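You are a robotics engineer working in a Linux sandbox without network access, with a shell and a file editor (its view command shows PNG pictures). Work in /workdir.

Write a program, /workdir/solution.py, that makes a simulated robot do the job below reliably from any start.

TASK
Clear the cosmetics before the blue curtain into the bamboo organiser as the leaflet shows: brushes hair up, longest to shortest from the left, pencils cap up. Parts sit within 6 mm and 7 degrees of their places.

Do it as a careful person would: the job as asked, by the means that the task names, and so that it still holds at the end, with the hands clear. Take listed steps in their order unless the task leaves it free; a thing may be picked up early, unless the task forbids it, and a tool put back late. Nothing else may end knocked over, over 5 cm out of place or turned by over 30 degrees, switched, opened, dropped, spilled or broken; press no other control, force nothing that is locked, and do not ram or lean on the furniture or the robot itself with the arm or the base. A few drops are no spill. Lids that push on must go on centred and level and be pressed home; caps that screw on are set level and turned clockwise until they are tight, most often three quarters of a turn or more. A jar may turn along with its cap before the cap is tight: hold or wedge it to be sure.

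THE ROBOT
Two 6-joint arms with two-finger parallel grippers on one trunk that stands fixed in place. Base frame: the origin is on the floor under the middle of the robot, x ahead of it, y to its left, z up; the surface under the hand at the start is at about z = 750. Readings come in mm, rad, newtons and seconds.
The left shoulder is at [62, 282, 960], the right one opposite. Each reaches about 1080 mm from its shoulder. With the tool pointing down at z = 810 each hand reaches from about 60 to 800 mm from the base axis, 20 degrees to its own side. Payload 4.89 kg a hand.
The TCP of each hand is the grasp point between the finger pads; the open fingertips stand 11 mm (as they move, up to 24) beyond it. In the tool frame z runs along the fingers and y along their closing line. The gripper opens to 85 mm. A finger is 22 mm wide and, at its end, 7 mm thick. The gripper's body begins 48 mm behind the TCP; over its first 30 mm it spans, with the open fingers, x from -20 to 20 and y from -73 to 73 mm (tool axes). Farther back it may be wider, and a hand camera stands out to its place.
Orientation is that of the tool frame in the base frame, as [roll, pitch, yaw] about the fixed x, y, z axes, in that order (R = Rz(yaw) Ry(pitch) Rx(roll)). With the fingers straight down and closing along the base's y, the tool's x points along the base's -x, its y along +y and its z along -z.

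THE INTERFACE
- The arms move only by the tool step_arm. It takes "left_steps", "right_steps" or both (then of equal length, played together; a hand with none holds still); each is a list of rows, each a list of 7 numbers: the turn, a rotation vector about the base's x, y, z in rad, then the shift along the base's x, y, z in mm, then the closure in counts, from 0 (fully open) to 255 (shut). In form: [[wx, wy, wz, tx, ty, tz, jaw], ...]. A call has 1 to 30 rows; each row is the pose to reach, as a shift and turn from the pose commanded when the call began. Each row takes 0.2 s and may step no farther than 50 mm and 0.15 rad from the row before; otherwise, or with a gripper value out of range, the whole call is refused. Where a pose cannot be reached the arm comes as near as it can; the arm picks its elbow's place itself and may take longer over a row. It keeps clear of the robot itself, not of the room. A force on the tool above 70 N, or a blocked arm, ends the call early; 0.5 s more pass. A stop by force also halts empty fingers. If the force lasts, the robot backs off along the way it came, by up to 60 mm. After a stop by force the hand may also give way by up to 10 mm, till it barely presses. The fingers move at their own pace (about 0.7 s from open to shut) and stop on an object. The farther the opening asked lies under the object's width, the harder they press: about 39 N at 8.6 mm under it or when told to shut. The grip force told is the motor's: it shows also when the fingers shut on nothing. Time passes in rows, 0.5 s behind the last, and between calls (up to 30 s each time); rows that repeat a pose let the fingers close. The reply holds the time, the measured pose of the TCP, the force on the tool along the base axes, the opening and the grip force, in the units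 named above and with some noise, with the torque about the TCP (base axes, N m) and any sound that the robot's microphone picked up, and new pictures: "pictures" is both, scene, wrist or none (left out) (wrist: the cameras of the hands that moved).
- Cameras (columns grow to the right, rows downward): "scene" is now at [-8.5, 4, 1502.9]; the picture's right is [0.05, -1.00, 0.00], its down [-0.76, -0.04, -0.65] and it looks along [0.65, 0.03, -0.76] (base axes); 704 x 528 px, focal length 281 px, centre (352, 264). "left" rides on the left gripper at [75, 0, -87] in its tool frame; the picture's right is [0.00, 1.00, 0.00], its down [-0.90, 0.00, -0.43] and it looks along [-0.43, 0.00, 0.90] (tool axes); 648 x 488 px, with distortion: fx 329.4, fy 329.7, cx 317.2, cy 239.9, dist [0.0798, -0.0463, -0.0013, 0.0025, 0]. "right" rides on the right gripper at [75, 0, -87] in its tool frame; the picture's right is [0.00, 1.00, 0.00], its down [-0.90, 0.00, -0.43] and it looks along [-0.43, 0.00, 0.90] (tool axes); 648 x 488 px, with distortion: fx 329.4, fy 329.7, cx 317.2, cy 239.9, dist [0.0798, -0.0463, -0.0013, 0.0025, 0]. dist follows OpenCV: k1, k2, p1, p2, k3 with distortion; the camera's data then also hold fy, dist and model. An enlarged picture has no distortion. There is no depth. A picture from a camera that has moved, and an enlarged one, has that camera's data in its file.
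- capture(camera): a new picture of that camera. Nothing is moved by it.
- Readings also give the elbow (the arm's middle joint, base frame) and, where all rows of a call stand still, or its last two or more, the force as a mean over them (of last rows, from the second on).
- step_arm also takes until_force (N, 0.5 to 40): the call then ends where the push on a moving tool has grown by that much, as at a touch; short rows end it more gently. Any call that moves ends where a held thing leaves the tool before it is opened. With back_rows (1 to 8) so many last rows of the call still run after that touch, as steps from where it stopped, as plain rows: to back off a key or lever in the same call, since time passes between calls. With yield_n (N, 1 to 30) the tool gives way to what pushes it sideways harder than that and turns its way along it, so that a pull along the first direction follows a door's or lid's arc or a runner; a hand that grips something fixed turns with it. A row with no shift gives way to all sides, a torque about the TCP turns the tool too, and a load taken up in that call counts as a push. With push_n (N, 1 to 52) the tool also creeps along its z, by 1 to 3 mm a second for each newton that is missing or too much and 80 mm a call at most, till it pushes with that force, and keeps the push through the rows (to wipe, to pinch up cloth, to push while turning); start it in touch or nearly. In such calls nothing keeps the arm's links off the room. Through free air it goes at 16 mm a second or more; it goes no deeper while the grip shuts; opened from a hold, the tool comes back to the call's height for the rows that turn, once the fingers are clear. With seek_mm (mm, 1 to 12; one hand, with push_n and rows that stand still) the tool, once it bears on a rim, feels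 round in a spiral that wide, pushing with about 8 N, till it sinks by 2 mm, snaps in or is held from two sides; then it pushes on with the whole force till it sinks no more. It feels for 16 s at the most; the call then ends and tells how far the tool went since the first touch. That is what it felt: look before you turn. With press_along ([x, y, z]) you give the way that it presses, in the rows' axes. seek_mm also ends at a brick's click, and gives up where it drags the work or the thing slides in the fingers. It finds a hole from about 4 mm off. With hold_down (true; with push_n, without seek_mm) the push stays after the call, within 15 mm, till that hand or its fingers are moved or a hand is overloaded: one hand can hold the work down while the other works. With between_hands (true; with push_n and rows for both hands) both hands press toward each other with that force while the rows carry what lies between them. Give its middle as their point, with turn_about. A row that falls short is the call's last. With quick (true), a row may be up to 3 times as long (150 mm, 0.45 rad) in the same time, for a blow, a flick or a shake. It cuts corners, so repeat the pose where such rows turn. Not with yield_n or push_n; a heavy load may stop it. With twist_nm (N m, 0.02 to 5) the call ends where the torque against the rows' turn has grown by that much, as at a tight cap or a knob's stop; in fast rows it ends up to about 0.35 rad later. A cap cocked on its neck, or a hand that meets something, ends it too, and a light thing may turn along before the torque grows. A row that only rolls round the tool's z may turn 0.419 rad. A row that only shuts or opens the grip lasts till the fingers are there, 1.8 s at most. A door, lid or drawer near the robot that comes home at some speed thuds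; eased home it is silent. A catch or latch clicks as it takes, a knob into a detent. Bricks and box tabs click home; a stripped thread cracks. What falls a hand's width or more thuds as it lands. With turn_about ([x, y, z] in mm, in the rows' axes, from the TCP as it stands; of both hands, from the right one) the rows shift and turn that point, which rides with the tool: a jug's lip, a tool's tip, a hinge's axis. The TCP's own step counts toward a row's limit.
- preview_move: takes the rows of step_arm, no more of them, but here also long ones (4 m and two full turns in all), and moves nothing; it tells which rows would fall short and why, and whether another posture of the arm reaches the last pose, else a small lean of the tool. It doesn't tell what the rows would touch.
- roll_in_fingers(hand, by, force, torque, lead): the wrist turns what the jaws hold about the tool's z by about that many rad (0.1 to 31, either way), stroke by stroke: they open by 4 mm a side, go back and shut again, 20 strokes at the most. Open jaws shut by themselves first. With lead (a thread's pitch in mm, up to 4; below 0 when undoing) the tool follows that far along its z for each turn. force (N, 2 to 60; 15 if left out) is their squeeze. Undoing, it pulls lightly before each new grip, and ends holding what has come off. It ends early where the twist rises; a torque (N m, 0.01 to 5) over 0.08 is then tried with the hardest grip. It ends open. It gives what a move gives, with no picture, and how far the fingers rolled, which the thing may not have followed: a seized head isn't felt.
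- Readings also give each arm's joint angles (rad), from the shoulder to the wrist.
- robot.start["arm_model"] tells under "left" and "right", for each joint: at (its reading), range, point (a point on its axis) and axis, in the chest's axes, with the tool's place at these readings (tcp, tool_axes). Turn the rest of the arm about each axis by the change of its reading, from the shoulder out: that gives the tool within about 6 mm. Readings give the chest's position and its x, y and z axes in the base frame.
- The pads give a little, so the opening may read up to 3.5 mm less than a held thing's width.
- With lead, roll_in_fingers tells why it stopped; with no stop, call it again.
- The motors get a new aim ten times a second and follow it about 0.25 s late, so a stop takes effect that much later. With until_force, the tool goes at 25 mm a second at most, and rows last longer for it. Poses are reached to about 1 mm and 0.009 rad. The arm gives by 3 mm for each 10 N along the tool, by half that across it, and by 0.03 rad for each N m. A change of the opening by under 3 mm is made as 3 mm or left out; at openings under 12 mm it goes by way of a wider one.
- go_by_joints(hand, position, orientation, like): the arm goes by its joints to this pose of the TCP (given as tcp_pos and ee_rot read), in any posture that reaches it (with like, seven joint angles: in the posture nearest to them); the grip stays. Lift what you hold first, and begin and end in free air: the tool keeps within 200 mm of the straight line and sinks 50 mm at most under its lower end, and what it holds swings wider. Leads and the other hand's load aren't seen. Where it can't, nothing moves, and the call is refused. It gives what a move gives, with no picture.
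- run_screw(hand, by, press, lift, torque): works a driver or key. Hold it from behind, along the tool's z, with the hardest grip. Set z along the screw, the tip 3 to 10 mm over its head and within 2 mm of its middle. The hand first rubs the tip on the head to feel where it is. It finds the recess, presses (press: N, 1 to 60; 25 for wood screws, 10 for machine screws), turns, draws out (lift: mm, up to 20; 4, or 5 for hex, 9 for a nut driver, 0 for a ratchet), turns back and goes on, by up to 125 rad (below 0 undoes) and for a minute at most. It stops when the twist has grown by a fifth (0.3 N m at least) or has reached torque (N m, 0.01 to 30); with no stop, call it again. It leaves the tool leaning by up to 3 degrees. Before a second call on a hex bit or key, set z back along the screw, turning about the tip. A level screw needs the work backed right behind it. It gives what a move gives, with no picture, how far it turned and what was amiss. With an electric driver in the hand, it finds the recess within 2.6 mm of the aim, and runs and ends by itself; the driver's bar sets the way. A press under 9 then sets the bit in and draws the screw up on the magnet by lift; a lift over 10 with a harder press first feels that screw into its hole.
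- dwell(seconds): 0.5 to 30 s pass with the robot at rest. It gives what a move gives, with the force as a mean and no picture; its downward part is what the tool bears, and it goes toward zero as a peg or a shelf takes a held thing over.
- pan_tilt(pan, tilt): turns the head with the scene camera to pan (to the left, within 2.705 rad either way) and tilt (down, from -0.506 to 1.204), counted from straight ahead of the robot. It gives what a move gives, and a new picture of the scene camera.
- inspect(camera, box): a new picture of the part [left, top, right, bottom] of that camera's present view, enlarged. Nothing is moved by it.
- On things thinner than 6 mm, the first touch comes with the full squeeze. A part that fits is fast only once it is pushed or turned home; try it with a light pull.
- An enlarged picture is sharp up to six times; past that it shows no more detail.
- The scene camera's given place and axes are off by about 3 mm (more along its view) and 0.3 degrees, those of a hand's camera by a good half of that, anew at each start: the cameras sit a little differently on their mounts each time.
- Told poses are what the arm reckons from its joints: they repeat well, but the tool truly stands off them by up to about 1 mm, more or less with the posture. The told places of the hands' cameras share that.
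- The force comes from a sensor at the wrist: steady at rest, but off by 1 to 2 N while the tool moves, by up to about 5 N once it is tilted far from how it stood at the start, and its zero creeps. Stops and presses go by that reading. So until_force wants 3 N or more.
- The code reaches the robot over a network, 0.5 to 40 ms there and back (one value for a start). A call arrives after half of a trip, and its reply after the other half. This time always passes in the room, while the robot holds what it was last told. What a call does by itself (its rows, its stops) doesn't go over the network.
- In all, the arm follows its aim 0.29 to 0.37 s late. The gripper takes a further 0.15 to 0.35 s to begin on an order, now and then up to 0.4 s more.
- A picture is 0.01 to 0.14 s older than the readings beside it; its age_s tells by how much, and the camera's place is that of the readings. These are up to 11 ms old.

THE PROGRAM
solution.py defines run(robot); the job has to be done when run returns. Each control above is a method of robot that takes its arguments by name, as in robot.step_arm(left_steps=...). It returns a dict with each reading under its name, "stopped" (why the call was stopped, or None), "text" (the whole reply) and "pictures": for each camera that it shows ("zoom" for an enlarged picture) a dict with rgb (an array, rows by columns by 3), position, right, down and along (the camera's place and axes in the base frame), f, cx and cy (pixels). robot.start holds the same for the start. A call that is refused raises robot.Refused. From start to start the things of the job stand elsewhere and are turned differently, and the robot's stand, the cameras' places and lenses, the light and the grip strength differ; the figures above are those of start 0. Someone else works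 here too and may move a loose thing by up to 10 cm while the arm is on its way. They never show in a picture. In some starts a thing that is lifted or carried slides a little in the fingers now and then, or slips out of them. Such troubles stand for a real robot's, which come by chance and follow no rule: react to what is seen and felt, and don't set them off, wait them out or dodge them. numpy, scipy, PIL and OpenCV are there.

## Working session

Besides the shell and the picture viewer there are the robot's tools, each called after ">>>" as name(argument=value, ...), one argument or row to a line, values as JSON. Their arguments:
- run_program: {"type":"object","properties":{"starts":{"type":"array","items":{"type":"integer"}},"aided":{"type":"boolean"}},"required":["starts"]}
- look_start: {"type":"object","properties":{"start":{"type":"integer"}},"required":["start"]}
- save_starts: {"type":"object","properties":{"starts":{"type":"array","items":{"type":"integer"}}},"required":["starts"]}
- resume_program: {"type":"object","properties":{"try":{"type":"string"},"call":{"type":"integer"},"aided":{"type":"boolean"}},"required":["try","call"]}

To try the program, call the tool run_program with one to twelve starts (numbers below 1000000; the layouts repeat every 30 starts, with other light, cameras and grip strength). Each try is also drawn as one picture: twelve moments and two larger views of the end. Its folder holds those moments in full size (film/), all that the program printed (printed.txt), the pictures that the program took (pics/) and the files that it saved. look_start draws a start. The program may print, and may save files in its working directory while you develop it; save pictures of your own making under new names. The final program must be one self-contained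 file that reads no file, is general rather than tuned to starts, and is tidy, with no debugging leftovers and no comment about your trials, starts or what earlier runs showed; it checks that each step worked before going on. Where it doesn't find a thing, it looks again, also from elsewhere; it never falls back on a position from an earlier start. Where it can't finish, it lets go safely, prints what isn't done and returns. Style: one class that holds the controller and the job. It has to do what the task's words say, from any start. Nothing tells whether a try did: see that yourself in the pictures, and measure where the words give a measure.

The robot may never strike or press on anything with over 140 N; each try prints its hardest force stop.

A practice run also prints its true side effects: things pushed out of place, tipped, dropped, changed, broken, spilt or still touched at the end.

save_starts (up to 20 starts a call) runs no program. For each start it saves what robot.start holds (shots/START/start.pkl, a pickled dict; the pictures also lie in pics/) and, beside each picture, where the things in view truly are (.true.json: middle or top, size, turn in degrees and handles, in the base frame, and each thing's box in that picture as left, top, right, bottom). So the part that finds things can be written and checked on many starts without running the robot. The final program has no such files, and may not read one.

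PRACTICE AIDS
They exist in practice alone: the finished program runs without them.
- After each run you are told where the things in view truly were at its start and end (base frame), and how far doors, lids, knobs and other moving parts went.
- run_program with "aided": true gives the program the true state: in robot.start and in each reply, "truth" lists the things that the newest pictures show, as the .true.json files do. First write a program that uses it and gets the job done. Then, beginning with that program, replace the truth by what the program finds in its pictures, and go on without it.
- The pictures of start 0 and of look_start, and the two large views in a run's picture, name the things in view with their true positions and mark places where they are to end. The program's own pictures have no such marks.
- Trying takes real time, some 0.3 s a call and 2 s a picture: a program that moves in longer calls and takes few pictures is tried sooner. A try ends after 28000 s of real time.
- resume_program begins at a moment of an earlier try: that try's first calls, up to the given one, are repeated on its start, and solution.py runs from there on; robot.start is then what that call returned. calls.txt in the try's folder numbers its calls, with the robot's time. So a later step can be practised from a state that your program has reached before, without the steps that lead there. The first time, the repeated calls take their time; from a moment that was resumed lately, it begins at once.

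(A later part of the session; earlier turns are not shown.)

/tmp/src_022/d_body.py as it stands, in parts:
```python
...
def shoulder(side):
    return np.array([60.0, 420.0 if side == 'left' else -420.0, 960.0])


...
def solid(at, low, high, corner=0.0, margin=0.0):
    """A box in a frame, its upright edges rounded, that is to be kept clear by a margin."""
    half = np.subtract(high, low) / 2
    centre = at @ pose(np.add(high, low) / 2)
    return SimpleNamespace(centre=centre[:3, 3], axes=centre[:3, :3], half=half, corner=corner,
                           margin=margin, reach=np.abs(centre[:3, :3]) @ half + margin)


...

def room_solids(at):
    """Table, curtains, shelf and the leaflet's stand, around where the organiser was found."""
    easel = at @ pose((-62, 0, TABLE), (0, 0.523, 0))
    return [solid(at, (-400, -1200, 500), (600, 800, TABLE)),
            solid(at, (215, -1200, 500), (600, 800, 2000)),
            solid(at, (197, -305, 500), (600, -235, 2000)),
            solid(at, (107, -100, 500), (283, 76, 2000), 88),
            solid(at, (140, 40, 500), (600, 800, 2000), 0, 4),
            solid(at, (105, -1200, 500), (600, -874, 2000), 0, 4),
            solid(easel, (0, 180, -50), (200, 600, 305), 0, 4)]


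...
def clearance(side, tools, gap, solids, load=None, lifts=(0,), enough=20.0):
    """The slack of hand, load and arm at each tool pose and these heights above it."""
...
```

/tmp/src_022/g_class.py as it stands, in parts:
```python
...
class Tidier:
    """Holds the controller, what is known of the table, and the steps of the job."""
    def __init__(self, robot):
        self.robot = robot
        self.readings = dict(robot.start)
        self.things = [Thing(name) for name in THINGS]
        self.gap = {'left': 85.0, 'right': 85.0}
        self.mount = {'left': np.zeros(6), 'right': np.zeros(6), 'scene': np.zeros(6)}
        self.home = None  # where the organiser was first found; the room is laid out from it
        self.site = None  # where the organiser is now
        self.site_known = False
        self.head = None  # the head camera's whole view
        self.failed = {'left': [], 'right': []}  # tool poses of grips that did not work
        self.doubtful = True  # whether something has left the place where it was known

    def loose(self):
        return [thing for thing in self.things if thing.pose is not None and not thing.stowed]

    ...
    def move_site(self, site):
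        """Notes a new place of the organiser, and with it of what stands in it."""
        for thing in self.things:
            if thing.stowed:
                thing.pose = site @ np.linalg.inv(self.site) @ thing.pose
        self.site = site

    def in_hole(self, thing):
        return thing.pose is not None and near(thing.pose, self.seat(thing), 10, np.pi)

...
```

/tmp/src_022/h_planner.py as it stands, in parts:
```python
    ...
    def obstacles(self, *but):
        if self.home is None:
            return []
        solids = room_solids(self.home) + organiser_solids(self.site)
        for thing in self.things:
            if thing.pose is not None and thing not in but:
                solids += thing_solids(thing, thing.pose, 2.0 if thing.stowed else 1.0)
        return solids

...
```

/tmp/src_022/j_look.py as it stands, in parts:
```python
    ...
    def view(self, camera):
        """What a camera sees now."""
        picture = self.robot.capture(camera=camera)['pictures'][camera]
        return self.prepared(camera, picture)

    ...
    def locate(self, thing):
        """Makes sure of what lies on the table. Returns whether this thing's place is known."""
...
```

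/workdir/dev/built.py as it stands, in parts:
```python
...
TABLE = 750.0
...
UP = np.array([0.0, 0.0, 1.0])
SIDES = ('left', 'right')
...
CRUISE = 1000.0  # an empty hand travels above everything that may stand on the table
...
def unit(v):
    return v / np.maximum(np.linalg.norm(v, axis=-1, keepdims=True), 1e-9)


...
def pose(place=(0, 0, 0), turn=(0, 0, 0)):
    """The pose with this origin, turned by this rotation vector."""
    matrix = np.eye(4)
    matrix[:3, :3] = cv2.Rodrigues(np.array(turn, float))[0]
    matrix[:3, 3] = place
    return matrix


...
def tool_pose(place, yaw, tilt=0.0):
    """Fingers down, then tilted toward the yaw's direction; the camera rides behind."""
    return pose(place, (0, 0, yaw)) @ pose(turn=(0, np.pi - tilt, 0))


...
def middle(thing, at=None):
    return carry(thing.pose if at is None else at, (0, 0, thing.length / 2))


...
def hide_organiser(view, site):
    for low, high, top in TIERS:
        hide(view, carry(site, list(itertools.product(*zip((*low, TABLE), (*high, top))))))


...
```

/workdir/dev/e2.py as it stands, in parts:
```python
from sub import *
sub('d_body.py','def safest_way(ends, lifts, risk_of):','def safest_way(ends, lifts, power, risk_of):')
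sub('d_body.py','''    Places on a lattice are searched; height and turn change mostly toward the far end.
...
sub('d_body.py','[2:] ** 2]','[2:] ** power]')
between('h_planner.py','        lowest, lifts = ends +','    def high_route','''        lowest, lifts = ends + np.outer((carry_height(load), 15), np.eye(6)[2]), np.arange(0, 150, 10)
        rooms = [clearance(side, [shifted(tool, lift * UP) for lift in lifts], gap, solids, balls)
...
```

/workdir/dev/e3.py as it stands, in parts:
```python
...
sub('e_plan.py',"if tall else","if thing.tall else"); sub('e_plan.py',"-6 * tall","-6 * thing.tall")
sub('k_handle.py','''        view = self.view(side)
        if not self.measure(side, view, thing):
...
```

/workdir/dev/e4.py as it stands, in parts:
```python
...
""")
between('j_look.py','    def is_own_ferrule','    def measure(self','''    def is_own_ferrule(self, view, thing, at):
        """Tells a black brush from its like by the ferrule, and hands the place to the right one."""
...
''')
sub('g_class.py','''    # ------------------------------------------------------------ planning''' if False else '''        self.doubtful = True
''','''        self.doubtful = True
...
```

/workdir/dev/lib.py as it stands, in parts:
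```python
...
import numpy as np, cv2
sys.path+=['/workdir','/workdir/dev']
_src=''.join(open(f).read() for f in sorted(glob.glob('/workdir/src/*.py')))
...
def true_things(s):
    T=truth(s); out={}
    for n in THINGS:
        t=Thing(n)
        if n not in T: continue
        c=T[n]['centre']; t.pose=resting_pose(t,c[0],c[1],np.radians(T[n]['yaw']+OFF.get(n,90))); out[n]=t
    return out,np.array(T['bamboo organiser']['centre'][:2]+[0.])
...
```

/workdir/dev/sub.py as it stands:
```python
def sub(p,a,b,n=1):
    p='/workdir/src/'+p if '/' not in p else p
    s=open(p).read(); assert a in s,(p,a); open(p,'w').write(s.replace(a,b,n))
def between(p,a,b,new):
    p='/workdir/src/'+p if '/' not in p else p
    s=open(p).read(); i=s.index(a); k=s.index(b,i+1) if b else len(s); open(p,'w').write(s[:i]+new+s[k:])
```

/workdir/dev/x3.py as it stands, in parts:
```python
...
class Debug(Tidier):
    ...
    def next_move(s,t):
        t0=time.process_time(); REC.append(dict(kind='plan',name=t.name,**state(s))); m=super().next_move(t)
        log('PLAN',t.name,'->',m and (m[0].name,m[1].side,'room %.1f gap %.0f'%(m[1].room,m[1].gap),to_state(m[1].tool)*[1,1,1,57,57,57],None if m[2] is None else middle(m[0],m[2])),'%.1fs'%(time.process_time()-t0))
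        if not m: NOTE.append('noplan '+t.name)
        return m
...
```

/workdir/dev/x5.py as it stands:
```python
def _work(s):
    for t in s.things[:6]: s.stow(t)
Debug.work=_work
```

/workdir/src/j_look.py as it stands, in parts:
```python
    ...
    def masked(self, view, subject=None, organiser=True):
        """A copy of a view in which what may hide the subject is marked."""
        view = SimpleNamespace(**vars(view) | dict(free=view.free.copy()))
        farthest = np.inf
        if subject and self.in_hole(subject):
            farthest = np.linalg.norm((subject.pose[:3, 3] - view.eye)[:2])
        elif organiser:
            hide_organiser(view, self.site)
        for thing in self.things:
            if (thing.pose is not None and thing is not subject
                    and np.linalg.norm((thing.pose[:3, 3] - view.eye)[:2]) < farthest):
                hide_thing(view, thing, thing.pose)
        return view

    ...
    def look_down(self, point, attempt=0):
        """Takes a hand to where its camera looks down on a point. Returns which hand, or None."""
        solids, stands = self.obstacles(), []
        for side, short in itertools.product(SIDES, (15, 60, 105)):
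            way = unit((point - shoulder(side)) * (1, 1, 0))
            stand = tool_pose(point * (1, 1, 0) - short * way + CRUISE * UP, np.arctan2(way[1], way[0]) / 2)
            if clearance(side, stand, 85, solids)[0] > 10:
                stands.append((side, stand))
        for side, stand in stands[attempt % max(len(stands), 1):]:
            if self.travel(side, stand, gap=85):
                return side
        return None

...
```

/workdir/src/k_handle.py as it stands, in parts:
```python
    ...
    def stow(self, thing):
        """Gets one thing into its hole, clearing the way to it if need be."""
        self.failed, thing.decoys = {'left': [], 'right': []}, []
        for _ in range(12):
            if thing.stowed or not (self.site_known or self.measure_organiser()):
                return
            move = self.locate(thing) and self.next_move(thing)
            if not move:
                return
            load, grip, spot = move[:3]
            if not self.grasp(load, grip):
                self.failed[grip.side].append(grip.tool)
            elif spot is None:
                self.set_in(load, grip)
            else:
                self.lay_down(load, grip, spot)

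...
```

```bash
cd /workdir; export OMP_NUM_THREADS=1 OPENBLAS_NUM_THREADS=1; cat > /tmp/e5.py <<'E'
import sys; sys.path.append('/workdir/dev')
from sub import *
sub('j_look.py',"itertools.product(SIDES, (15, 60, 105))","itertools.product(SIDES, (15, 60, 105, 150))")
between('j_look.py',"        farthest = np.inf\n","        for thing in self.things:",'''        farthest = np.inf
        if subject and (self.in_hole(subject) or view.axes[2, 2] > -0.5):  # seen from the side
            farthest = np.linalg.norm((subject.pose[:3, 3] - view.eye)[:2])
        elif organiser:
            hide_organiser(view, self.site)
''')
between('d_body.py','def room_solids(at):','''            solid(at, (107''','''def room_solids(at, leeway):
    """Table, curtains, shelf and the leaflet's stand, around where the organiser was found."""
    easel = at @ pose((-62, 0, TABLE), (0, 0.523, 0))
    return [solid(at, (-400, -1200, 500), (600, 800, TABLE)),
            solid(at, (215 + leeway, -1200, 500), (600, 800, 2000)),
            solid(at, (197 + leeway, -305, 500), (600, -235, 2000)),
''')
sub('h_planner.py',"room_solids(self.home)","room_solids(self.home, self.leeway)")
sub('g_class.py',"        self.doubtful = True  #","        self.leeway = 0  # how far a hand may reach into the folds of the blue curtain\n        self.doubtful = True  #")
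sub('k_handle.py','''        self.failed, thing.decoys = {'left': [], 'right': []}, []
''','''        self.failed, self.leeway, thing.decoys = {'left': [], 'right': []}, 0, []
''')
sub('k_handle.py','''            move = self.locate(thing) and self.next_move(thing)
            if not move:
                return
''','''            if not self.locate(thing):
                return
            move = self.next_move(thing)
            if not move:
                self.leeway = 25
                move = self.next_move(thing)
            if not move:
                return
''')
E
python3 /tmp/e5.py; cd dev; grep -n "room_solids" *.py | grep -v built | cut -c1-80; cat > n2.py <<'E'
from lib import *
class R: start={}
for s in range(30):
    T,o=true_things(s); j=Tidier(R); j.site=j.home=pose(o)
    for t in j.things: t.pose=T[t.name].pose if t.name in T else None
    solids=j.obstacles()
    for t in j.loose():
        c=middle(t); ok=[]
        for side, short in itertools.product(SIDES, (15, 60, 105,150)):
            way = unit((c - shoulder(side)) * (1, 1, 0))
            stand = tool_pose(c * (1, 1, 0) - short * way + CRUISE * UP, np.arctan2(way[1], way[0]) / 2)
            if clearance(side, stand, 85, solids)[0]>10: ok.append((side,short))
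        if len(ok)<3: print(s,t.name,ok)
E
python3 n2.py; cd ..; dev/build.sh dev/x3.py dev/x5.py
```

```text
n2.py:3:    T,o=true_things(s); site=pose(o); sol=room_solids(site)+organiser_so
1 toner bottle [('right', 105), ('right', 150)]
3 toner bottle [('right', 105), ('right', 150)]
5 toner bottle [('right', 105), ('right', 150)]
7 toner bottle [('right', 105), ('right', 150)]
9 toner bottle [('right', 150)]
10 toner bottle [('right', 105), ('right', 150)]
21 toner bottle [('right', 105), ('right', 150)]
28 toner bottle [('right', 105), ('right', 150)]
```

>>> run_program(
  starts=[99,122,125,136,139,147],
  aided=true,
)

```text
start 99: the program ran to its end; ended at 436 s after 260 calls; force stops 0; side effects: none; picture: runs/024_start99/film.png
truly, at the start (base frame, mm): bamboo organiser middle [662.0, 465.0, 783.0], turned -90.0 degrees; face cream jar middle [773.0, -5.0, 770.0], turned -87.0 degrees; cleansing balm jar middle [669.0, -288.0, 767.0], turned 83.0 degrees; face powder jar middle [776.0, -116.0, 769.0], turned -100.0 degrees; foundation bottle middle [809.0, 77.0, 777.0], turned -75.0 degrees; toner bottle middle [838.0, -359.0, 827.0], turned -92.0 degrees; lotion pump bottle middle [831.0, -239.0, 822.0], turned -90.0 degrees; lip balm middle [626.0, 157.0, 757.0], turned -150.0 degrees; eyeliner pen middle [631.0, -82.0, 754.0], turned -32.0 degrees; eyebrow pencil middle [767.0, 264.0, 755.0], turned 62.0 degrees; lip liner middle [635.0, 95.0, 754.0], turned 178.0 degrees; powder brush middle [697.0, -16.0, 757.0], turned 110.0 degrees; eyeliner brush middle [704.0, 183.0, 753.0], turned -37.0 degrees; eyebrow brush middle [749.0, 119.0, 756.0], turned -85.0 degrees; blush brush middle [781.0, -179.0, 757.0],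 turned 160.0 degrees; lip brush middle [703.0, -172.0, 753.0], turned 157.0 degrees
truly, at the end (base frame, mm): bamboo organiser middle [662.0, 465.0, 783.0], turned -90.0 degrees; face cream jar middle [773.0, -5.0, 770.0], turned -87.0 degrees; cleansing balm jar middle [669.0, -288.0, 767.0], turned 83.0 degrees; face powder jar middle [776.0, -116.0, 769.0], turned -100.0 degrees; foundation bottle middle [809.0, 77.0, 777.0], turned -75.0 degrees; toner bottle middle [838.0, -359.0, 827.0], turned -92.0 degrees; lotion pump bottle middle [831.0, -239.0, 822.0], turned -90.0 degrees; lip balm middle [626.0, 157.0, 757.0], turned -150.0 degrees; eyeliner pen middle [631.0, -82.0, 754.0], turned -32.0 degrees; eyebrow pencil middle [767.0, 264.0, 755.0], turned 62.0 degrees; lip liner middle [635.0, 95.0, 754.0], turned 178.0 degrees; powder brush middle [744.0, 471.0, 847.0], turned 180.0 degrees; eyeliner brush middle [742.0, 438.0, 842.0], turned -170.0 degrees; eyebrow brush middle [739.0, 408.0, 841.0], turned -180.0 degrees; blush brush middle [740.0, 377.0, 837.0], turned -150.0 degrees; lip brush middle [738.0, 342.0, 831.0], turned -150.0 degrees
t 436 calls 260 noroute@260; lift_out eyeshadow brush failed@260

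start 122: the program ran to its end; ended at 558 s after 307 calls; force stops 0; side effects: none; picture: runs/024_start122/film.png
truly, at the start (base frame, mm): bamboo organiser middle [712.0, 265.0, 783.0], turned -90.0 degrees; face cream jar middle [635.0, 5.0, 770.0], turned 2.0 degrees; cleansing balm jar middle [848.0, -244.0, 767.0], turned -90.0 degrees; face powder jar middle [826.0, -316.0, 769.0], turned -100.0 degrees; foundation bottle middle [886.0, -140.0, 777.0], turned 129.0 degrees; toner bottle middle [728.0, -468.0, 827.0], turned -78.0 degrees; lotion pump bottle middle [881.0, -470.0, 822.0], turned 84.0 degrees; lip balm middle [749.0, -65.0, 757.0], turned -174.0 degrees; eyeliner pen middle [655.0, -226.0, 754.0], turned -56.0 degrees; eyebrow pencil middle [802.0, 63.0, 755.0], turned 64.0 degrees; lip liner middle [721.0, -110.0, 754.0], turned -173.0 degrees; powder brush middle [747.0, -200.0, 757.0], turned 122.0 degrees; eyeliner brush middle [754.0, -17.0, 753.0], turned -37.0 degrees; eyebrow brush middle [799.0, -81.0, 756.0], turned -85.0 degrees; blush brush middle [831.0, -379.0, 757.0], turned 160.0 degrees; lip brush middle [706.0, -362.0, 753.0], turned 141.0 degrees
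truly, at the end (base frame, mm): bamboo organiser middle [712.0, 265.0, 783.0], turned -90.0 degrees; face cream jar middle [635.0, 5.0, 770.0], turned 2.0 degrees; cleansing balm jar middle [848.0, -244.0, 767.0], turned -90.0 degrees; face powder jar middle [826.0, -316.0, 769.0], turned -100.0 degrees; foundation bottle middle [886.0, -140.0, 777.0], turned 129.0 degrees; toner bottle middle [728.0, -468.0, 827.0], turned -78.0 degrees; lotion pump bottle middle [881.0, -470.0, 822.0], turned 84.0 degrees; lip balm middle [749.0, -65.0, 757.0], turned -174.0 degrees; eyeliner pen middle [655.0, -226.0, 754.0], turned -56.0 degrees; eyebrow pencil middle [802.0, 63.0, 755.0], turned 64.0 degrees; lip liner middle [721.0, -110.0, 754.0], turned -173.0 degrees; powder brush middle [793.0, 271.0, 847.0], turned 180.0 degrees; eyeliner brush middle [793.0, 240.0, 842.0], turned 180.0 degrees; eyebrow brush middle [789.0, 207.0, 841.0], turned -179.0 degrees; blush brush middle [788.0, 176.0, 837.0], turned -151.0 degrees; lip brush middle [792.0, 145.0, 831.0], turned -151.0 degrees
truly, parts that move: pencil drawer slides from 0 (shut) to 190 (open) mm: 68 at the start, 68 to 68 on the way, 68 at the end
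t 558 calls 307

start 125: the program ran to its end; ended at 531 s after 311 calls; force stops 0; side effects: none; picture: runs/024_start125/film.png
truly, at the start (base frame, mm): bamboo organiser middle [662.0, 315.0, 783.0], turned -90.0 degrees; face cream jar middle [795.0, -120.0, 770.0], turned -70.0 degrees; cleansing balm jar middle [798.0, -194.0, 767.0], turned -90.0 degrees; face powder jar middle [706.0, -444.0, 769.0], turned 108.0 degrees; foundation bottle middle [792.0, -68.0, 777.0], turned -84.0 degrees; toner bottle middle [845.0, -487.0, 827.0], turned -83.0 degrees; lotion pump bottle middle [831.0, -389.0, 822.0], turned -90.0 degrees; lip balm middle [699.0, -15.0, 757.0], turned -174.0 degrees; eyeliner pen middle [607.0, -199.0, 754.0], turned -19.0 degrees; eyebrow pencil middle [732.0, 112.0, 755.0], turned 58.0 degrees; lip liner middle [671.0, -55.0, 754.0], turned 178.0 degrees; powder brush middle [686.0, -171.0, 757.0], turned 114.0 degrees; eyeliner brush middle [704.0, 33.0, 753.0], turned -37.0 degrees; eyebrow brush middle [749.0, -31.0, 756.0], turned -85.0 degrees; blush brush middle [781.0, -329.0, 757.0], turned 160.0 degrees; lip brush middle [686.0, -338.0, 753.0], turned 173.0 degrees
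truly, at the end (base frame, mm): bamboo organiser middle [662.0, 315.0, 783.0], turned -90.0 degrees; face cream jar middle [795.0, -120.0, 770.0], turned -70.0 degrees; cleansing balm jar middle [798.0, -194.0, 767.0], turned -90.0 degrees; face powder jar middle [706.0, -444.0, 769.0], turned 108.0 degrees; foundation bottle middle [792.0, -68.0, 777.0], turned -84.0 degrees; toner bottle middle [845.0, -487.0, 827.0], turned -83.0 degrees; lotion pump bottle middle [831.0, -389.0, 822.0], turned -90.0 degrees; lip balm middle [699.0, -15.0, 757.0], turned -174.0 degrees; eyeliner pen middle [607.0, -199.0, 754.0], turned -19.0 degrees; eyebrow pencil middle [732.0, 112.0, 755.0], turned 58.0 degrees; lip liner middle [671.0, -55.0, 754.0], turned 178.0 degrees; powder brush middle [744.0, 320.0, 847.0], turned 180.0 degrees; eyeliner brush middle [743.0, 287.0, 842.0], turned -160.0 degrees; eyebrow brush middle [740.0, 257.0, 841.0], turned 180.0 degrees; blush brush middle [740.0, 226.0, 837.0], turned -151.0 degrees; lip brush middle [742.0, 193.0, 831.0], turned -150.0 degrees
t 531 calls 311

start 136: the program ran to its end; ended at 473 s after 274 calls; force stops 0; side effects: none; picture: runs/024_start136/film.png
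truly, at the start (base frame, mm): bamboo organiser middle [658.0, 417.0, 783.0], turned -90.0 degrees; face cream jar middle [796.0, -20.0, 770.0], turned -70.0 degrees; cleansing balm jar middle [798.0, -94.0, 767.0], turned -90.0 degrees; face powder jar middle [776.0, -166.0, 769.0], turned -100.0 degrees; foundation bottle middle [792.0, 32.0, 777.0], turned -84.0 degrees; toner bottle middle [784.0, -361.0, 827.0], turned -178.0 degrees; lotion pump bottle middle [705.0, -341.0, 822.0], turned -59.0 degrees; lip balm middle [614.0, 125.0, 757.0], turned 170.0 degrees; eyeliner pen middle [628.0, -149.0, 754.0], turned -17.0 degrees; eyebrow pencil middle [740.0, 210.0, 755.0], turned 68.0 degrees; lip liner middle [671.0, 40.0, 754.0], turned -173.0 degrees; powder brush middle [695.0, -63.0, 757.0], turned 114.0 degrees; eyeliner brush middle [704.0, 133.0, 753.0], turned -37.0 degrees; eyebrow brush middle [749.0, 69.0, 756.0], turned -85.0 degrees; blush brush middle [781.0, -229.0, 757.0], turned 160.0 degrees; lip brush middle [665.0, -245.0, 753.0], turned 160.0 degrees
truly, at the end (base frame, mm): bamboo organiser middle [658.0, 417.0, 783.0], turned -90.0 degrees; face cream jar middle [796.0, -20.0, 770.0], turned -70.0 degrees; cleansing balm jar middle [798.0, -94.0, 767.0], turned -90.0 degrees; face powder jar middle [776.0, -166.0, 769.0], turned -100.0 degrees; foundation bottle middle [792.0, 32.0, 777.0], turned -84.0 degrees; toner bottle middle [784.0, -361.0, 827.0], turned -178.0 degrees; lotion pump bottle middle [705.0, -341.0, 822.0], turned -59.0 degrees; lip balm middle [614.0, 125.0, 757.0], turned 170.0 degrees; eyeliner pen middle [628.0, -149.0, 754.0], turned -17.0 degrees; eyebrow pencil middle [740.0, 210.0, 755.0], turned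 68.0 degrees; lip liner middle [671.0, 40.0, 754.0], turned -173.0 degrees; powder brush middle [739.0, 423.0, 847.0], turned -180.0 degrees; eyeliner brush middle [738.0, 391.0, 842.0], turned -170.0 degrees; eyebrow brush middle [736.0, 360.0, 841.0], turned -180.0 degrees; blush brush middle [736.0, 328.0, 837.0], turned -149.0 degrees; lip brush middle [732.0, 296.0, 831.0], turned -140.0 degrees
t 473 calls 274 noroute@238; lift_out lip brush failed@238

start 139: the program ran to its end; ended at 471 s after 283 calls; force stops 0; side effects: none; picture: runs/024_start139/film.png
truly, at the start (base frame, mm): bamboo organiser middle [712.0, 365.0, 783.0], turned -90.0 degrees; face cream jar middle [846.0, -70.0, 770.0], turned -70.0 degrees; cleansing balm jar middle [848.0, -144.0, 767.0], turned -90.0 degrees; face powder jar middle [826.0, -216.0, 769.0], turned -100.0 degrees; foundation bottle middle [842.0, -18.0, 777.0], turned -84.0 degrees; toner bottle middle [793.0, -389.0, 827.0], turned 107.0 degrees; lotion pump bottle middle [697.0, -365.0, 822.0], turned -16.0 degrees; lip balm middle [659.0, 145.0, 757.0], turned -178.0 degrees; eyeliner pen middle [664.0, -161.0, 754.0], turned -55.0 degrees; eyebrow pencil middle [782.0, 162.0, 755.0], turned 58.0 degrees; lip liner middle [721.0, -10.0, 754.0], turned -173.0 degrees; powder brush middle [732.0, -114.0, 757.0], turned 109.0 degrees; eyeliner brush middle [754.0, 83.0, 753.0], turned -37.0 degrees; eyebrow brush middle [799.0, 19.0, 756.0], turned -85.0 degrees; blush brush middle [840.0, -286.0, 757.0], turned 158.0 degrees; lip brush middle [727.0, -270.0, 753.0], turned 145.0 degrees
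truly, at the end (base frame, mm): bamboo organiser middle [712.0, 365.0, 783.0], turned -90.0 degrees; face cream jar middle [846.0, -70.0, 770.0], turned -70.0 degrees; cleansing balm jar middle [848.0, -144.0, 767.0], turned -90.0 degrees; face powder jar middle [826.0, -216.0, 769.0], turned -100.0 degrees; foundation bottle middle [842.0, -18.0, 777.0], turned -84.0 degrees; toner bottle middle [793.0, -389.0, 827.0], turned 107.0 degrees; lotion pump bottle middle [697.0, -365.0, 822.0], turned -16.0 degrees; lip balm middle [659.0, 145.0, 757.0], turned 12.0 degrees; eyeliner pen middle [664.0, -161.0, 754.0], turned -55.0 degrees; eyebrow pencil middle [782.0, 162.0, 755.0], turned 58.0 degrees; lip liner middle [721.0, -10.0, 754.0], turned -173.0 degrees; powder brush middle [793.0, 371.0, 847.0], turned -179.0 degrees; eyeliner brush middle [792.0, 339.0, 842.0], turned -170.0 degrees; eyebrow brush middle [790.0, 308.0, 841.0], turned 180.0 degrees; blush brush middle [791.0, 277.0, 837.0], turned -150.0 degrees; lip brush middle [792.0, 245.0, 831.0], turned -150.0 degrees
t 471 calls 283

start 147: the program ran to its end; ended at 428 s after 255 calls; force stops 0; side effects: none; picture: runs/024_start147/film.png
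truly, at the start (base frame, mm): bamboo organiser middle [512.0, 415.0, 783.0], turned -90.0 degrees; face cream jar middle [645.0, -20.0, 770.0], turned -70.0 degrees; cleansing balm jar middle [648.0, -94.0, 767.0], turned -90.0 degrees; face powder jar middle [626.0, -166.0, 769.0], turned -100.0 degrees; foundation bottle middle [699.0, -17.0, 777.0], turned -93.0 degrees; toner bottle middle [682.0, -315.0, 827.0], turned 116.0 degrees; lotion pump bottle middle [451.0, -315.0, 822.0], turned -174.0 degrees; lip balm middle [475.0, 95.0, 757.0], turned -167.0 degrees; eyeliner pen middle [455.0, -125.0, 754.0], turned -24.0 degrees; eyebrow pencil middle [582.0, 212.0, 755.0], turned 58.0 degrees; lip liner middle [510.0, 41.0, 754.0], turned 180.0 degrees; powder brush middle [549.0, -68.0, 757.0], turned 101.0 degrees; eyeliner brush middle [554.0, 133.0, 753.0], turned -37.0 degrees; eyebrow brush middle [599.0, 69.0, 756.0], turned -85.0 degrees; blush brush middle [619.0, -204.0, 757.0], turned 180.0 degrees; lip brush middle [568.0, -271.0, 753.0], turned 144.0 degrees
truly, at the end (base frame, mm): bamboo organiser middle [512.0, 415.0, 783.0], turned -90.0 degrees; face cream jar middle [645.0, -20.0, 770.0], turned -70.0 degrees; cleansing balm jar middle [648.0, -94.0, 767.0], turned -90.0 degrees; face powder jar middle [626.0, -166.0, 769.0], turned -100.0 degrees; foundation bottle middle [699.0, -17.0, 777.0], turned -93.0 degrees; toner bottle middle [682.0, -315.0, 827.0], turned 116.0 degrees; lotion pump bottle middle [451.0, -315.0, 822.0], turned -174.0 degrees; lip balm middle [475.0, 95.0, 757.0], turned -167.0 degrees; eyeliner pen middle [455.0, -125.0, 754.0], turned -24.0 degrees; eyebrow pencil middle [582.0, 212.0, 755.0], turned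 58.0 degrees; lip liner middle [510.0, 41.0, 754.0], turned 180.0 degrees; powder brush middle [593.0, 421.0, 847.0], turned -170.0 degrees; eyeliner brush middle [589.0, 393.0, 842.0], turned -171.0 degrees; eyebrow brush middle [588.0, 357.0, 841.0], turned -170.0 degrees; blush brush middle [589.0, 326.0, 837.0], turned -140.0 degrees; lip brush middle [592.0, 295.0, 831.0], turned -140.0 degrees
t 428 calls 255 noroute@10
```

```bash
cd /workdir; for d in runs/024_*; do echo $d; grep -h "LEAN\|LIFT_OUT\|NOROUTE" $d/log.txt | cut -c1-130; done; grep -h "toner" runs/024_start99/log.txt | cut -c1-150; grep -h "lip balm" runs/024_start139/log.txt | cut -c1-190
```

```text
runs/024_start122
 100  145.2 LEAN powder brush est 2.7 [ 2.7 -0. ] c [5.1 1.6] true 3 [4.8 1.2]
 104  156.1 LIFT_OUT powder brush True w 12.2 85.1
 116  175.2 LEAN powder brush est 1.6 [1.3 0.9] c [4.3 2.3] true 2 [3.8 2.2]
 155  254.9 LEAN eyeliner brush est 3.2 [2.7 1.7] c [4.2 2. ] true 3 [3.9 2.2]
 270  487.9 LEAN lip brush est 1.2 [ 0.3 -1.2] c [3.  0.3] true 1 [3.1 0.2]
 307  557.6 LEAN eyeshadow brush est 5.2 [-4.2 -3. ] c [-1.8 -0.7] true 4 [-1.8 -0.8]
runs/024_start125
  98  138.0 LEAN powder brush est 3.1 [ 3.1 -0.1] c [5.5 1.6] true 3 [4.2 1.5]
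 102  148.5 LIFT_OUT powder brush True w 12.3 85.2
 114  166.8 LEAN powder brush est 6.5 [-6.4  0.8] c [-6.8  0.8] true 6 [-7.8  0.5]
 118  177.6 LIFT_OUT powder brush True w 12.3 85.2
 130  196.6 LEAN powder brush est 2.2 [ 2.  -0.9] c [4.9 1.4] true 2 [4.2 1.5]
 153  237.3 LEAN eyeliner brush est 2.4 [ 2.4 -0.2] c [4.1 0. ] true 2 [ 3.2 -0.5]
 274  465.8 LEAN lip brush est 1.7 [ 0.6 -1.6] c [ 3.9 -0.2] true 2 [ 2.3 -1.5]
 311  530.7 LEAN eyeshadow brush est 1.2 [-0.9 -0.8] c [2.9 0.8] true 0 [1.3 0.5]
runs/024_start136
  91  129.2 LEAN powder brush est 2.9 [2.7 1. ] c [4.6 1.9] true 2 [3.9 1.4]
  95  140.2 LIFT_OUT powder brush True w 12.0 85.1
 107  159.8 LEAN powder brush est 1.7 [1.5 0.7] c [3.6 1.8] true 1 [2.9 1.4]
 129  201.5 LEAN eyeliner brush est 2.0 [ 2. -0.] c [3.5 0.8] true 2 [2.7 0.4]
 238  409.2 LEAN lip brush est 6.8 [-5.3 -4.2] c [-2.   0.1] true 4 [-3.7 -1.6]
 238  409.2 NOROUTE left [691.1 197.8 975.7   1.    0.5  -0. ] [686.8 258.2 859.9   0.7   1.2  -0. ]
 238  409.2 LIFT_OUT lip brush False w 12.8 25.3
 274  473.4 LEAN eyeshadow brush est 0.6 [0.6 0.2] c [1.7 0.7] true -1 [-735.9 -266.6]
runs/024_start139
 102  141.0 LEAN powder brush est 2.7 [2.7 0.3] c [4.8 2.2] true 3 [4.1 1.5]
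 106  151.6 LIFT_OUT powder brush True w 12.4 85.2
 118  170.6 LEAN powder brush est 1.3 [1.3 0.4] c [3.3 2.6] true 1 [3.1 1.5]
 140  211.6 LEAN eyeliner brush est 2.4 [2.3 0.7] c [3.4 1.2] true 2 [2.1 0.5]
 247  409.6 LEAN lip brush est 1.2 [ 0.5 -1. ] c [3.  1.4] true 2 [ 2.  -0.5]
 283  470.6 LEAN eyeshadow brush est 1.6 [-0.8 -1.4] c [1.8 1.6] true -1 [-790.  -214.5]
runs/024_start147
  10   14.9 NOROUTE left [496.2 418.4 989.6   0.   -0.    0. ] [481.  357.9 920.    0.    0.7   0. ]
  89  120.3 LEAN powder brush est 1.9 [1.8 0.7] c [4.  1.5] true 2 [5.1 2.1]
 112  162.5 LEAN eyeliner brush est 4.8 [0.  4.7] c [0.9 4.4] true 5 [1.1 5.1]
 219  361.9 LEAN lip brush est 3.2 [-1. -3.] c [4.4 0.5] true 2 [4.2 0.1]
 255  427.6 LEAN eyeshadow brush est 4.6 [-3.4 -3.1] c [-1.5 -1.2] true 3 [-0.7 -0.9]
runs/024_start99
  93  139.3 LEAN powder brush est 1.9 [1.8 0.6] c [4.3 2. ] true 2 [4.8 1.7]
 116  179.9 LEAN eyeliner brush est 1.9 [1.9 0.2] c [3.1 0.6] true 1 [ 2.7 -0.3]
 223  372.3 LEAN lip brush est 4.8 [-3.1 -3.6] c [-1.5 -2.9] true 4 [-1.4 -3.3]
 260  435.9 LEAN eyeshadow brush est 6.6 [-3.3 -5.7] c [-1.2 -2. ] true -1 [-739.4 -314.3]
 260  435.9 NOROUTE left [694.3 214.5 975.5   1.    0.5  -0. ] [691.8 271.3 860.    0.6   1.2   0.1]
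 260  435.9 LIFT_OUT eyeshadow brush False w 15.5 85.2
  68   92.2    fit_resting toner bottle (8, True) d [-2.9  3.8  0. ] score 0.77 share 1.00 true-est [ 0.2 -0.2 -8.5] tilt 0 yaw -92.0
  69   92.2    fit_resting toner bottle (1.5, False) d [ 0.4 -0.2  0. ] score 0.73 share 1.00 true-est [-0.2 -0.  -8.5] tilt 0 yaw -92.0
  69   92.2    fit_resting toner bottle (7, False) d [ 0.4 -0.2  0. ] score 0.73 share 1.00 true-est [-0.2 -0.  -8.5] tilt 0 yaw -92.0
  35   51.2    fit_resting lip balm (8, True) d [-0.  -0.7 -0.2] score 0.88 share 0.96 true-est [-3.9 -2.   0. ] tilt 90 yaw -178.0
  36   51.2    fit_resting lip balm (1.5, False) d [-0.   0.2  0.4] score 0.84 share 0.98 true-est [-3.6 -1.8  0. ] tilt 90 yaw -178.0
  36   51.2    fit_resting lip balm (7, False) d [-0.   0.2  0.4] score 0.84 share 0.98 true-est [-3.6 -1.8  0. ] tilt 90 yaw -178.0
  36   51.2    cap_evidence lip balm -2.788
```

```bash
cd /workdir; ls; wc -l src/*.py; cat dev/build.sh; cat src/a_tables.py
```

```text
__pycache__
dev
mont.py
pics
runs
shots
solution.py
src
start0
tab.py
  146 src/a_tables.py
   84 src/b_geom.py
  451 src/ca_see.py
   98 src/cb_organiser.py
  234 src/d_body.py
   68 src/e_plan.py
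   45 src/g_class.py
  204 src/h_planner.py
   71 src/i_move.py
  256 src/j_look.py
  222 src/k_handle.py
 1879 total
#!/bin/bash
# build.sh [extra files]: solution.py = src parts + extras
cd /workdir; cat src/*.py "$@" > solution.py; python3 -m py_compile solution.py
"""Sorts the cosmetics into the bamboo organiser.

The head camera finds the things, the hand cameras measure them before each grip. The left hand
sets everything into its hole; what it cannot take directly is first laid out in front of it.
Lengths are in mm, angles in rad. A pose is a 4 x 4 matrix; a thing's own z runs from its foot
to its top (hair, cap or lid).
"""
import itertools
from collections import namedtuple
from types import SimpleNamespace

import cv2
import numpy as np
from scipy.optimize import least_squares
from scipy.sparse import coo_matrix, csgraph
from scipy.spatial import cKDTree
from scipy.spatial.transform import Rotation

TABLE = 750.0
FLOOR = 756.0  # bottom of the organiser's holes
EDGE = -128.0  # x of the table's front edge, from the organiser's middle
UP = np.array([0.0, 0.0, 1.0])
SIDES = ('left', 'right')
OTHER = {'left': 'right', 'right': 'left'}
PARKED = {'left': (400, 540, 1120), 'right': (400, -560, 1100)}
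CRUISE = 1000.0  # an empty hand travels above everything that may stand on the table
OPEN_AIR = (480.0, 0.0)  # routes give way toward here, off the curtain and the shelf
LIKELY = 0.33  # least quality of a find
PRESENT = 0.36  # least outline score of a thing that is where it was expected
SNUG = 2.0  # slack under which a grip is taken only for want of a better one
GOOD_GRIP = 2.5  # merit at which a search for something better ends

# The organiser's steps: two corners, from its middle, and the height of the top.
TIERS = (((-100, -170), (2, 170), 768), ((2, -170), (52, 24), 796),
         ((2, 24), (100, 170), 790), ((52, -170), (100, 24), 816))

# Where the hands stand to measure the organiser: place from its middle, yaw and tilt.
LEFT_STANDS = (((-10, -50, 990), 1.1, 0.0), ((-20, 0, 990), 0.0, 0.0),
               ((-35, -60, 920), 0.0, 0.7), ((-20, 20, 990), -1.1, 0.0))
RIGHT_STANDS = (((0, -210, 1000), 1.5, 0.45), ((-110, -190, 1000), 0.8, 0.45))

# Where the left hand stands to see what is in the organiser.
CHECK_STANDS = (((-40, -80, 960), 0.0, 0.75), ((-40, 70, 960), 0.3, 0.75), ((-10, -120, 1010), 0.6, 0.4))

# Corners of the room above the table that the head camera searches, from the organiser's middle.
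TABLE_SPAN = ((-128, -170, 750), (200, -170, 800), (-128, -830, 750), (190, -830, 920))

# Points on the table over which the hands search, from the organiser's middle.
STATIONS = ((60, -290, 750), (90, -510, 750), (70, -730, 750))

# Where to try in turn, from the middle of a hole, if a thing meets the rim.
NUDGES = ((0, 0, 0), (2, 0, 0), (-2, 0, 0), (0, 2, 0), (0, -2, 0))

# The things in the leaflet's order. parts: (upper end, lower radius, upper radius, tint) from
# the foot up. hole: (x, y, rim height, radius) from the organiser's middle. rest: height of the
# axis at foot and top when lying. grip: the stretch that may be held. turns: how many equal
# turns about its axis fit the leaflet, where the leaflet shows one. slant: shift and turn from
# upright in which a thing that is slack in its hole is left, so that it leans least.
THINGS = {
    'powder brush': dict(
        parts=[(89, 2.8, 6.6, 'mint'), (120.5, 6.6, 6.1, 'mint'), (158.5, 5.8, 5.8, 'teal'),
               (184, 8.5, 10.0, 'tan')],
        hole=(77, 4, 816, 7.8), rest=(2.8, 11.4), grip=(90, 140),
        slant=((2.6, 1.1, 0), (-0.008, 0.019, 0)), lean=0.044),
    'eyeliner brush': dict(
        parts=[(90, 1.3, 2.8, 'black'), (131, 2.8, 2.7, 'black'), (162.5, 2.7, 1.9, 'metal'),
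               (173, 1.9, 1.5, None)],
        hole=(77, -27, 816, 4.6), rest=(1.5, 3.8), grip=(78, 135), ferrule=131,
        slant=((0.6, 0, 0), (0, 0.02, 0)), lean=0.09),
    'eyebrow brush': dict(
        parts=[(119.5, 5.7, 5.7, 'blue'), (159.5, 5.2, 3.2, 'blue'), (169, 3.0, 3.0, None)],
        hole=(77, -58, 816, 7.2), rest=(5.6, 5.6), grip=(78, 112)),
    'blush brush': dict(
        parts=[(90, 6.4, 7.1, 'white'), (127, 6.7, 7.5, 'plum'), (162, 9.5, 10.5, 'black')],
        hole=(77, -89, 816, 8.5), rest=(6.3, 7.7), grip=(78, 112)),
    'lip brush': dict(
        parts=[(71, 1.7, 3.5, 'black'), (100.5, 3.5, 3.3, 'black'), (139.5, 3.3, 3.3, 'metal'),
               (151, 3.0, 2.5, None)],
        hole=(77, -120, 816, 5.3), rest=(3.0, 3.8), grip=(76, 122), ferrule=100.5,
        slant=((0.5, 0, 0), (0, 0.02, 0)), lean=0.1),
    'eyeshadow brush': dict(
        parts=[(58, 2.2, 4.8, 'black'), (76.5, 4.8, 4.4, 'black'), (120.5, 4.7, 4.7, 'metal'),
               (131, 4.5, 4.0, None)],
        hole=(77, -151, 816, 6.5), rest=(4.8, 4.8), grip=(76, 104), ferrule=76.5,
        slant=((0.2, 0, 0), (0, 0.017, 0)), lean=0.1),
    'lip balm': dict(
        parts=[(44, 6.9, 6.9, 'mint'), (77, 6.9, 6.9, 'mint')], square=True,
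        hole=(26, -5, 796, 9.4), rest=(7.0, 7.0), grip=(56, 64), seam=44, turns=4),
    'eyeliner pen': dict(
        parts=[(104, 4.2, 4.2, 'black')],
        hole=(26, -55, 796, 5.8), rest=(4.2, 4.2), grip=(56, 84), seam=73),
    'eyebrow pencil': dict(
        parts=[(82, 4.7, 4.7, 'plum')],
        hole=(26, -115, 796, 6.5), rest=(4.7, 4.7), grip=(56, 68), seam=57.5),
    'lip liner': dict(
        parts=[(89, 4.2, 4.2, 'metal')],
        hole=(26, -138, 796, 6.5), rest=(4.2, 4.2), grip=(56, 72), seam=62.5),
    'toner bottle': dict(
        parts=[(130, 24.7, 24.7, 'sky'), (171, 25.3, 25.3, 'sky')],
        hole=(52, 134, 790, 26.2), grip=(96, 116)),
    'lotion pump bottle': dict(
        parts=[(114, 25.0, 25.0, 'sky'), (119, 25.0, 22.5, 'sky'), (124.5, 22.5, 17.0, 'sky'),
               (143, 17.0, 17.0, 'sky'), (154, 4.5, 4.5, None), (165, 10.0, 10.0, 'white')],
        hole=(52, 64, 790, 26.6), grip=(88, 104), nozzle=(36, 159.3), turns=1,
        slant=((0, 0, 0), (0, 0, -0.022))),
    'face cream jar': dict(
        parts=[(31, 35.0, 35.0, 'lilac'), (49, 36.3, 36.3, None)],
        hole=(-50, 122, 768, 36.5), grip=(40, 44)),
    'cleansing balm jar': dict(
        parts=[(28, 30.7, 30.7, 'teal'), (42, 37.0, 36.9, 'aqua'), (47, 36.9, 33.5, 'aqua'),
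               (53, 33.5, 16.0, 'aqua')], lobes=0.037,
        hole=(-50, 30, 768, 33.5), grip=(36, 40)),
    'face powder jar': dict(
        parts=[(46.5, 30.6, 30.6, 'white')],
        hole=(-50, -56.5, 768, 32.5), grip=(37, 41)),
    'foundation bottle': dict(
        parts=[(43, 17.0, 17.0, None), (64, 11.3, 11.3, None)], square=True,
        looks=[(10.5, 0.1, 0.1, None), (35.5, 12.4, 12.4, 'tan'), (42, 12.4, 11.3, 'tan'),
               (64, 11.3, 11.3, None)],
        hole=(-50, -132.5, 768, 25.0), grip=(42, 46), turns=1),
}

# Colours as ranges of (brightness, red, blue, purple), in log units against the bare table.
# Black is told by its contrast with what lies around it.
ANY = (-9, 9)
TINTS = {
    'metal': ((0.45, 9), (-0.25, 9), (-0.12, 9), (-0.05, 9)),
    'plum': ((-0.4, 0.85), (-0.1, 9), (-0.05, 9), (0.13, 9)),
    'white': ((0.85, 9), (-0.12, 0.06), (-0.1, 0.1), ANY),
    'lilac': ((0.5, 9), (-0.1, 0.06), (0.06, 0.25), ANY),
    'tan': ((0.0, 9), (0.02, 9), (-9, -0.11), ANY),
    'mint': ((0.75, 9), (-0.32, -0.17), (-0.16, 0.01), ANY),
    'teal': ((0.0, 1.2), (-9, -0.33), (-0.2, 0.18), ANY),
    'aqua': ((0.5, 9), (-9, -0.36), (-0.1, 0.3), ANY),
    'sky': ((0.55, 9), (-0.52, -0.26), (0.12, 0.3), ANY),
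    'blue': ((0.0, 9), (-9, -0.6), (0.28, 9), ANY),
}

# The order of searching: plain things first, so that they can be masked; look-alikes together.
SEARCH_ORDER = (
    ('toner bottle', 'lotion pump bottle'),
    ('face cream jar', 'cleansing balm jar', 'face powder jar', 'foundation bottle'),
    ('powder brush', 'eyebrow brush', 'blush brush', 'lip balm'),
    ('eyeliner brush', 'lip brush', 'eyeshadow brush', 'eyebrow pencil', 'lip liner'),
    ('eyeliner pen',),
)
```

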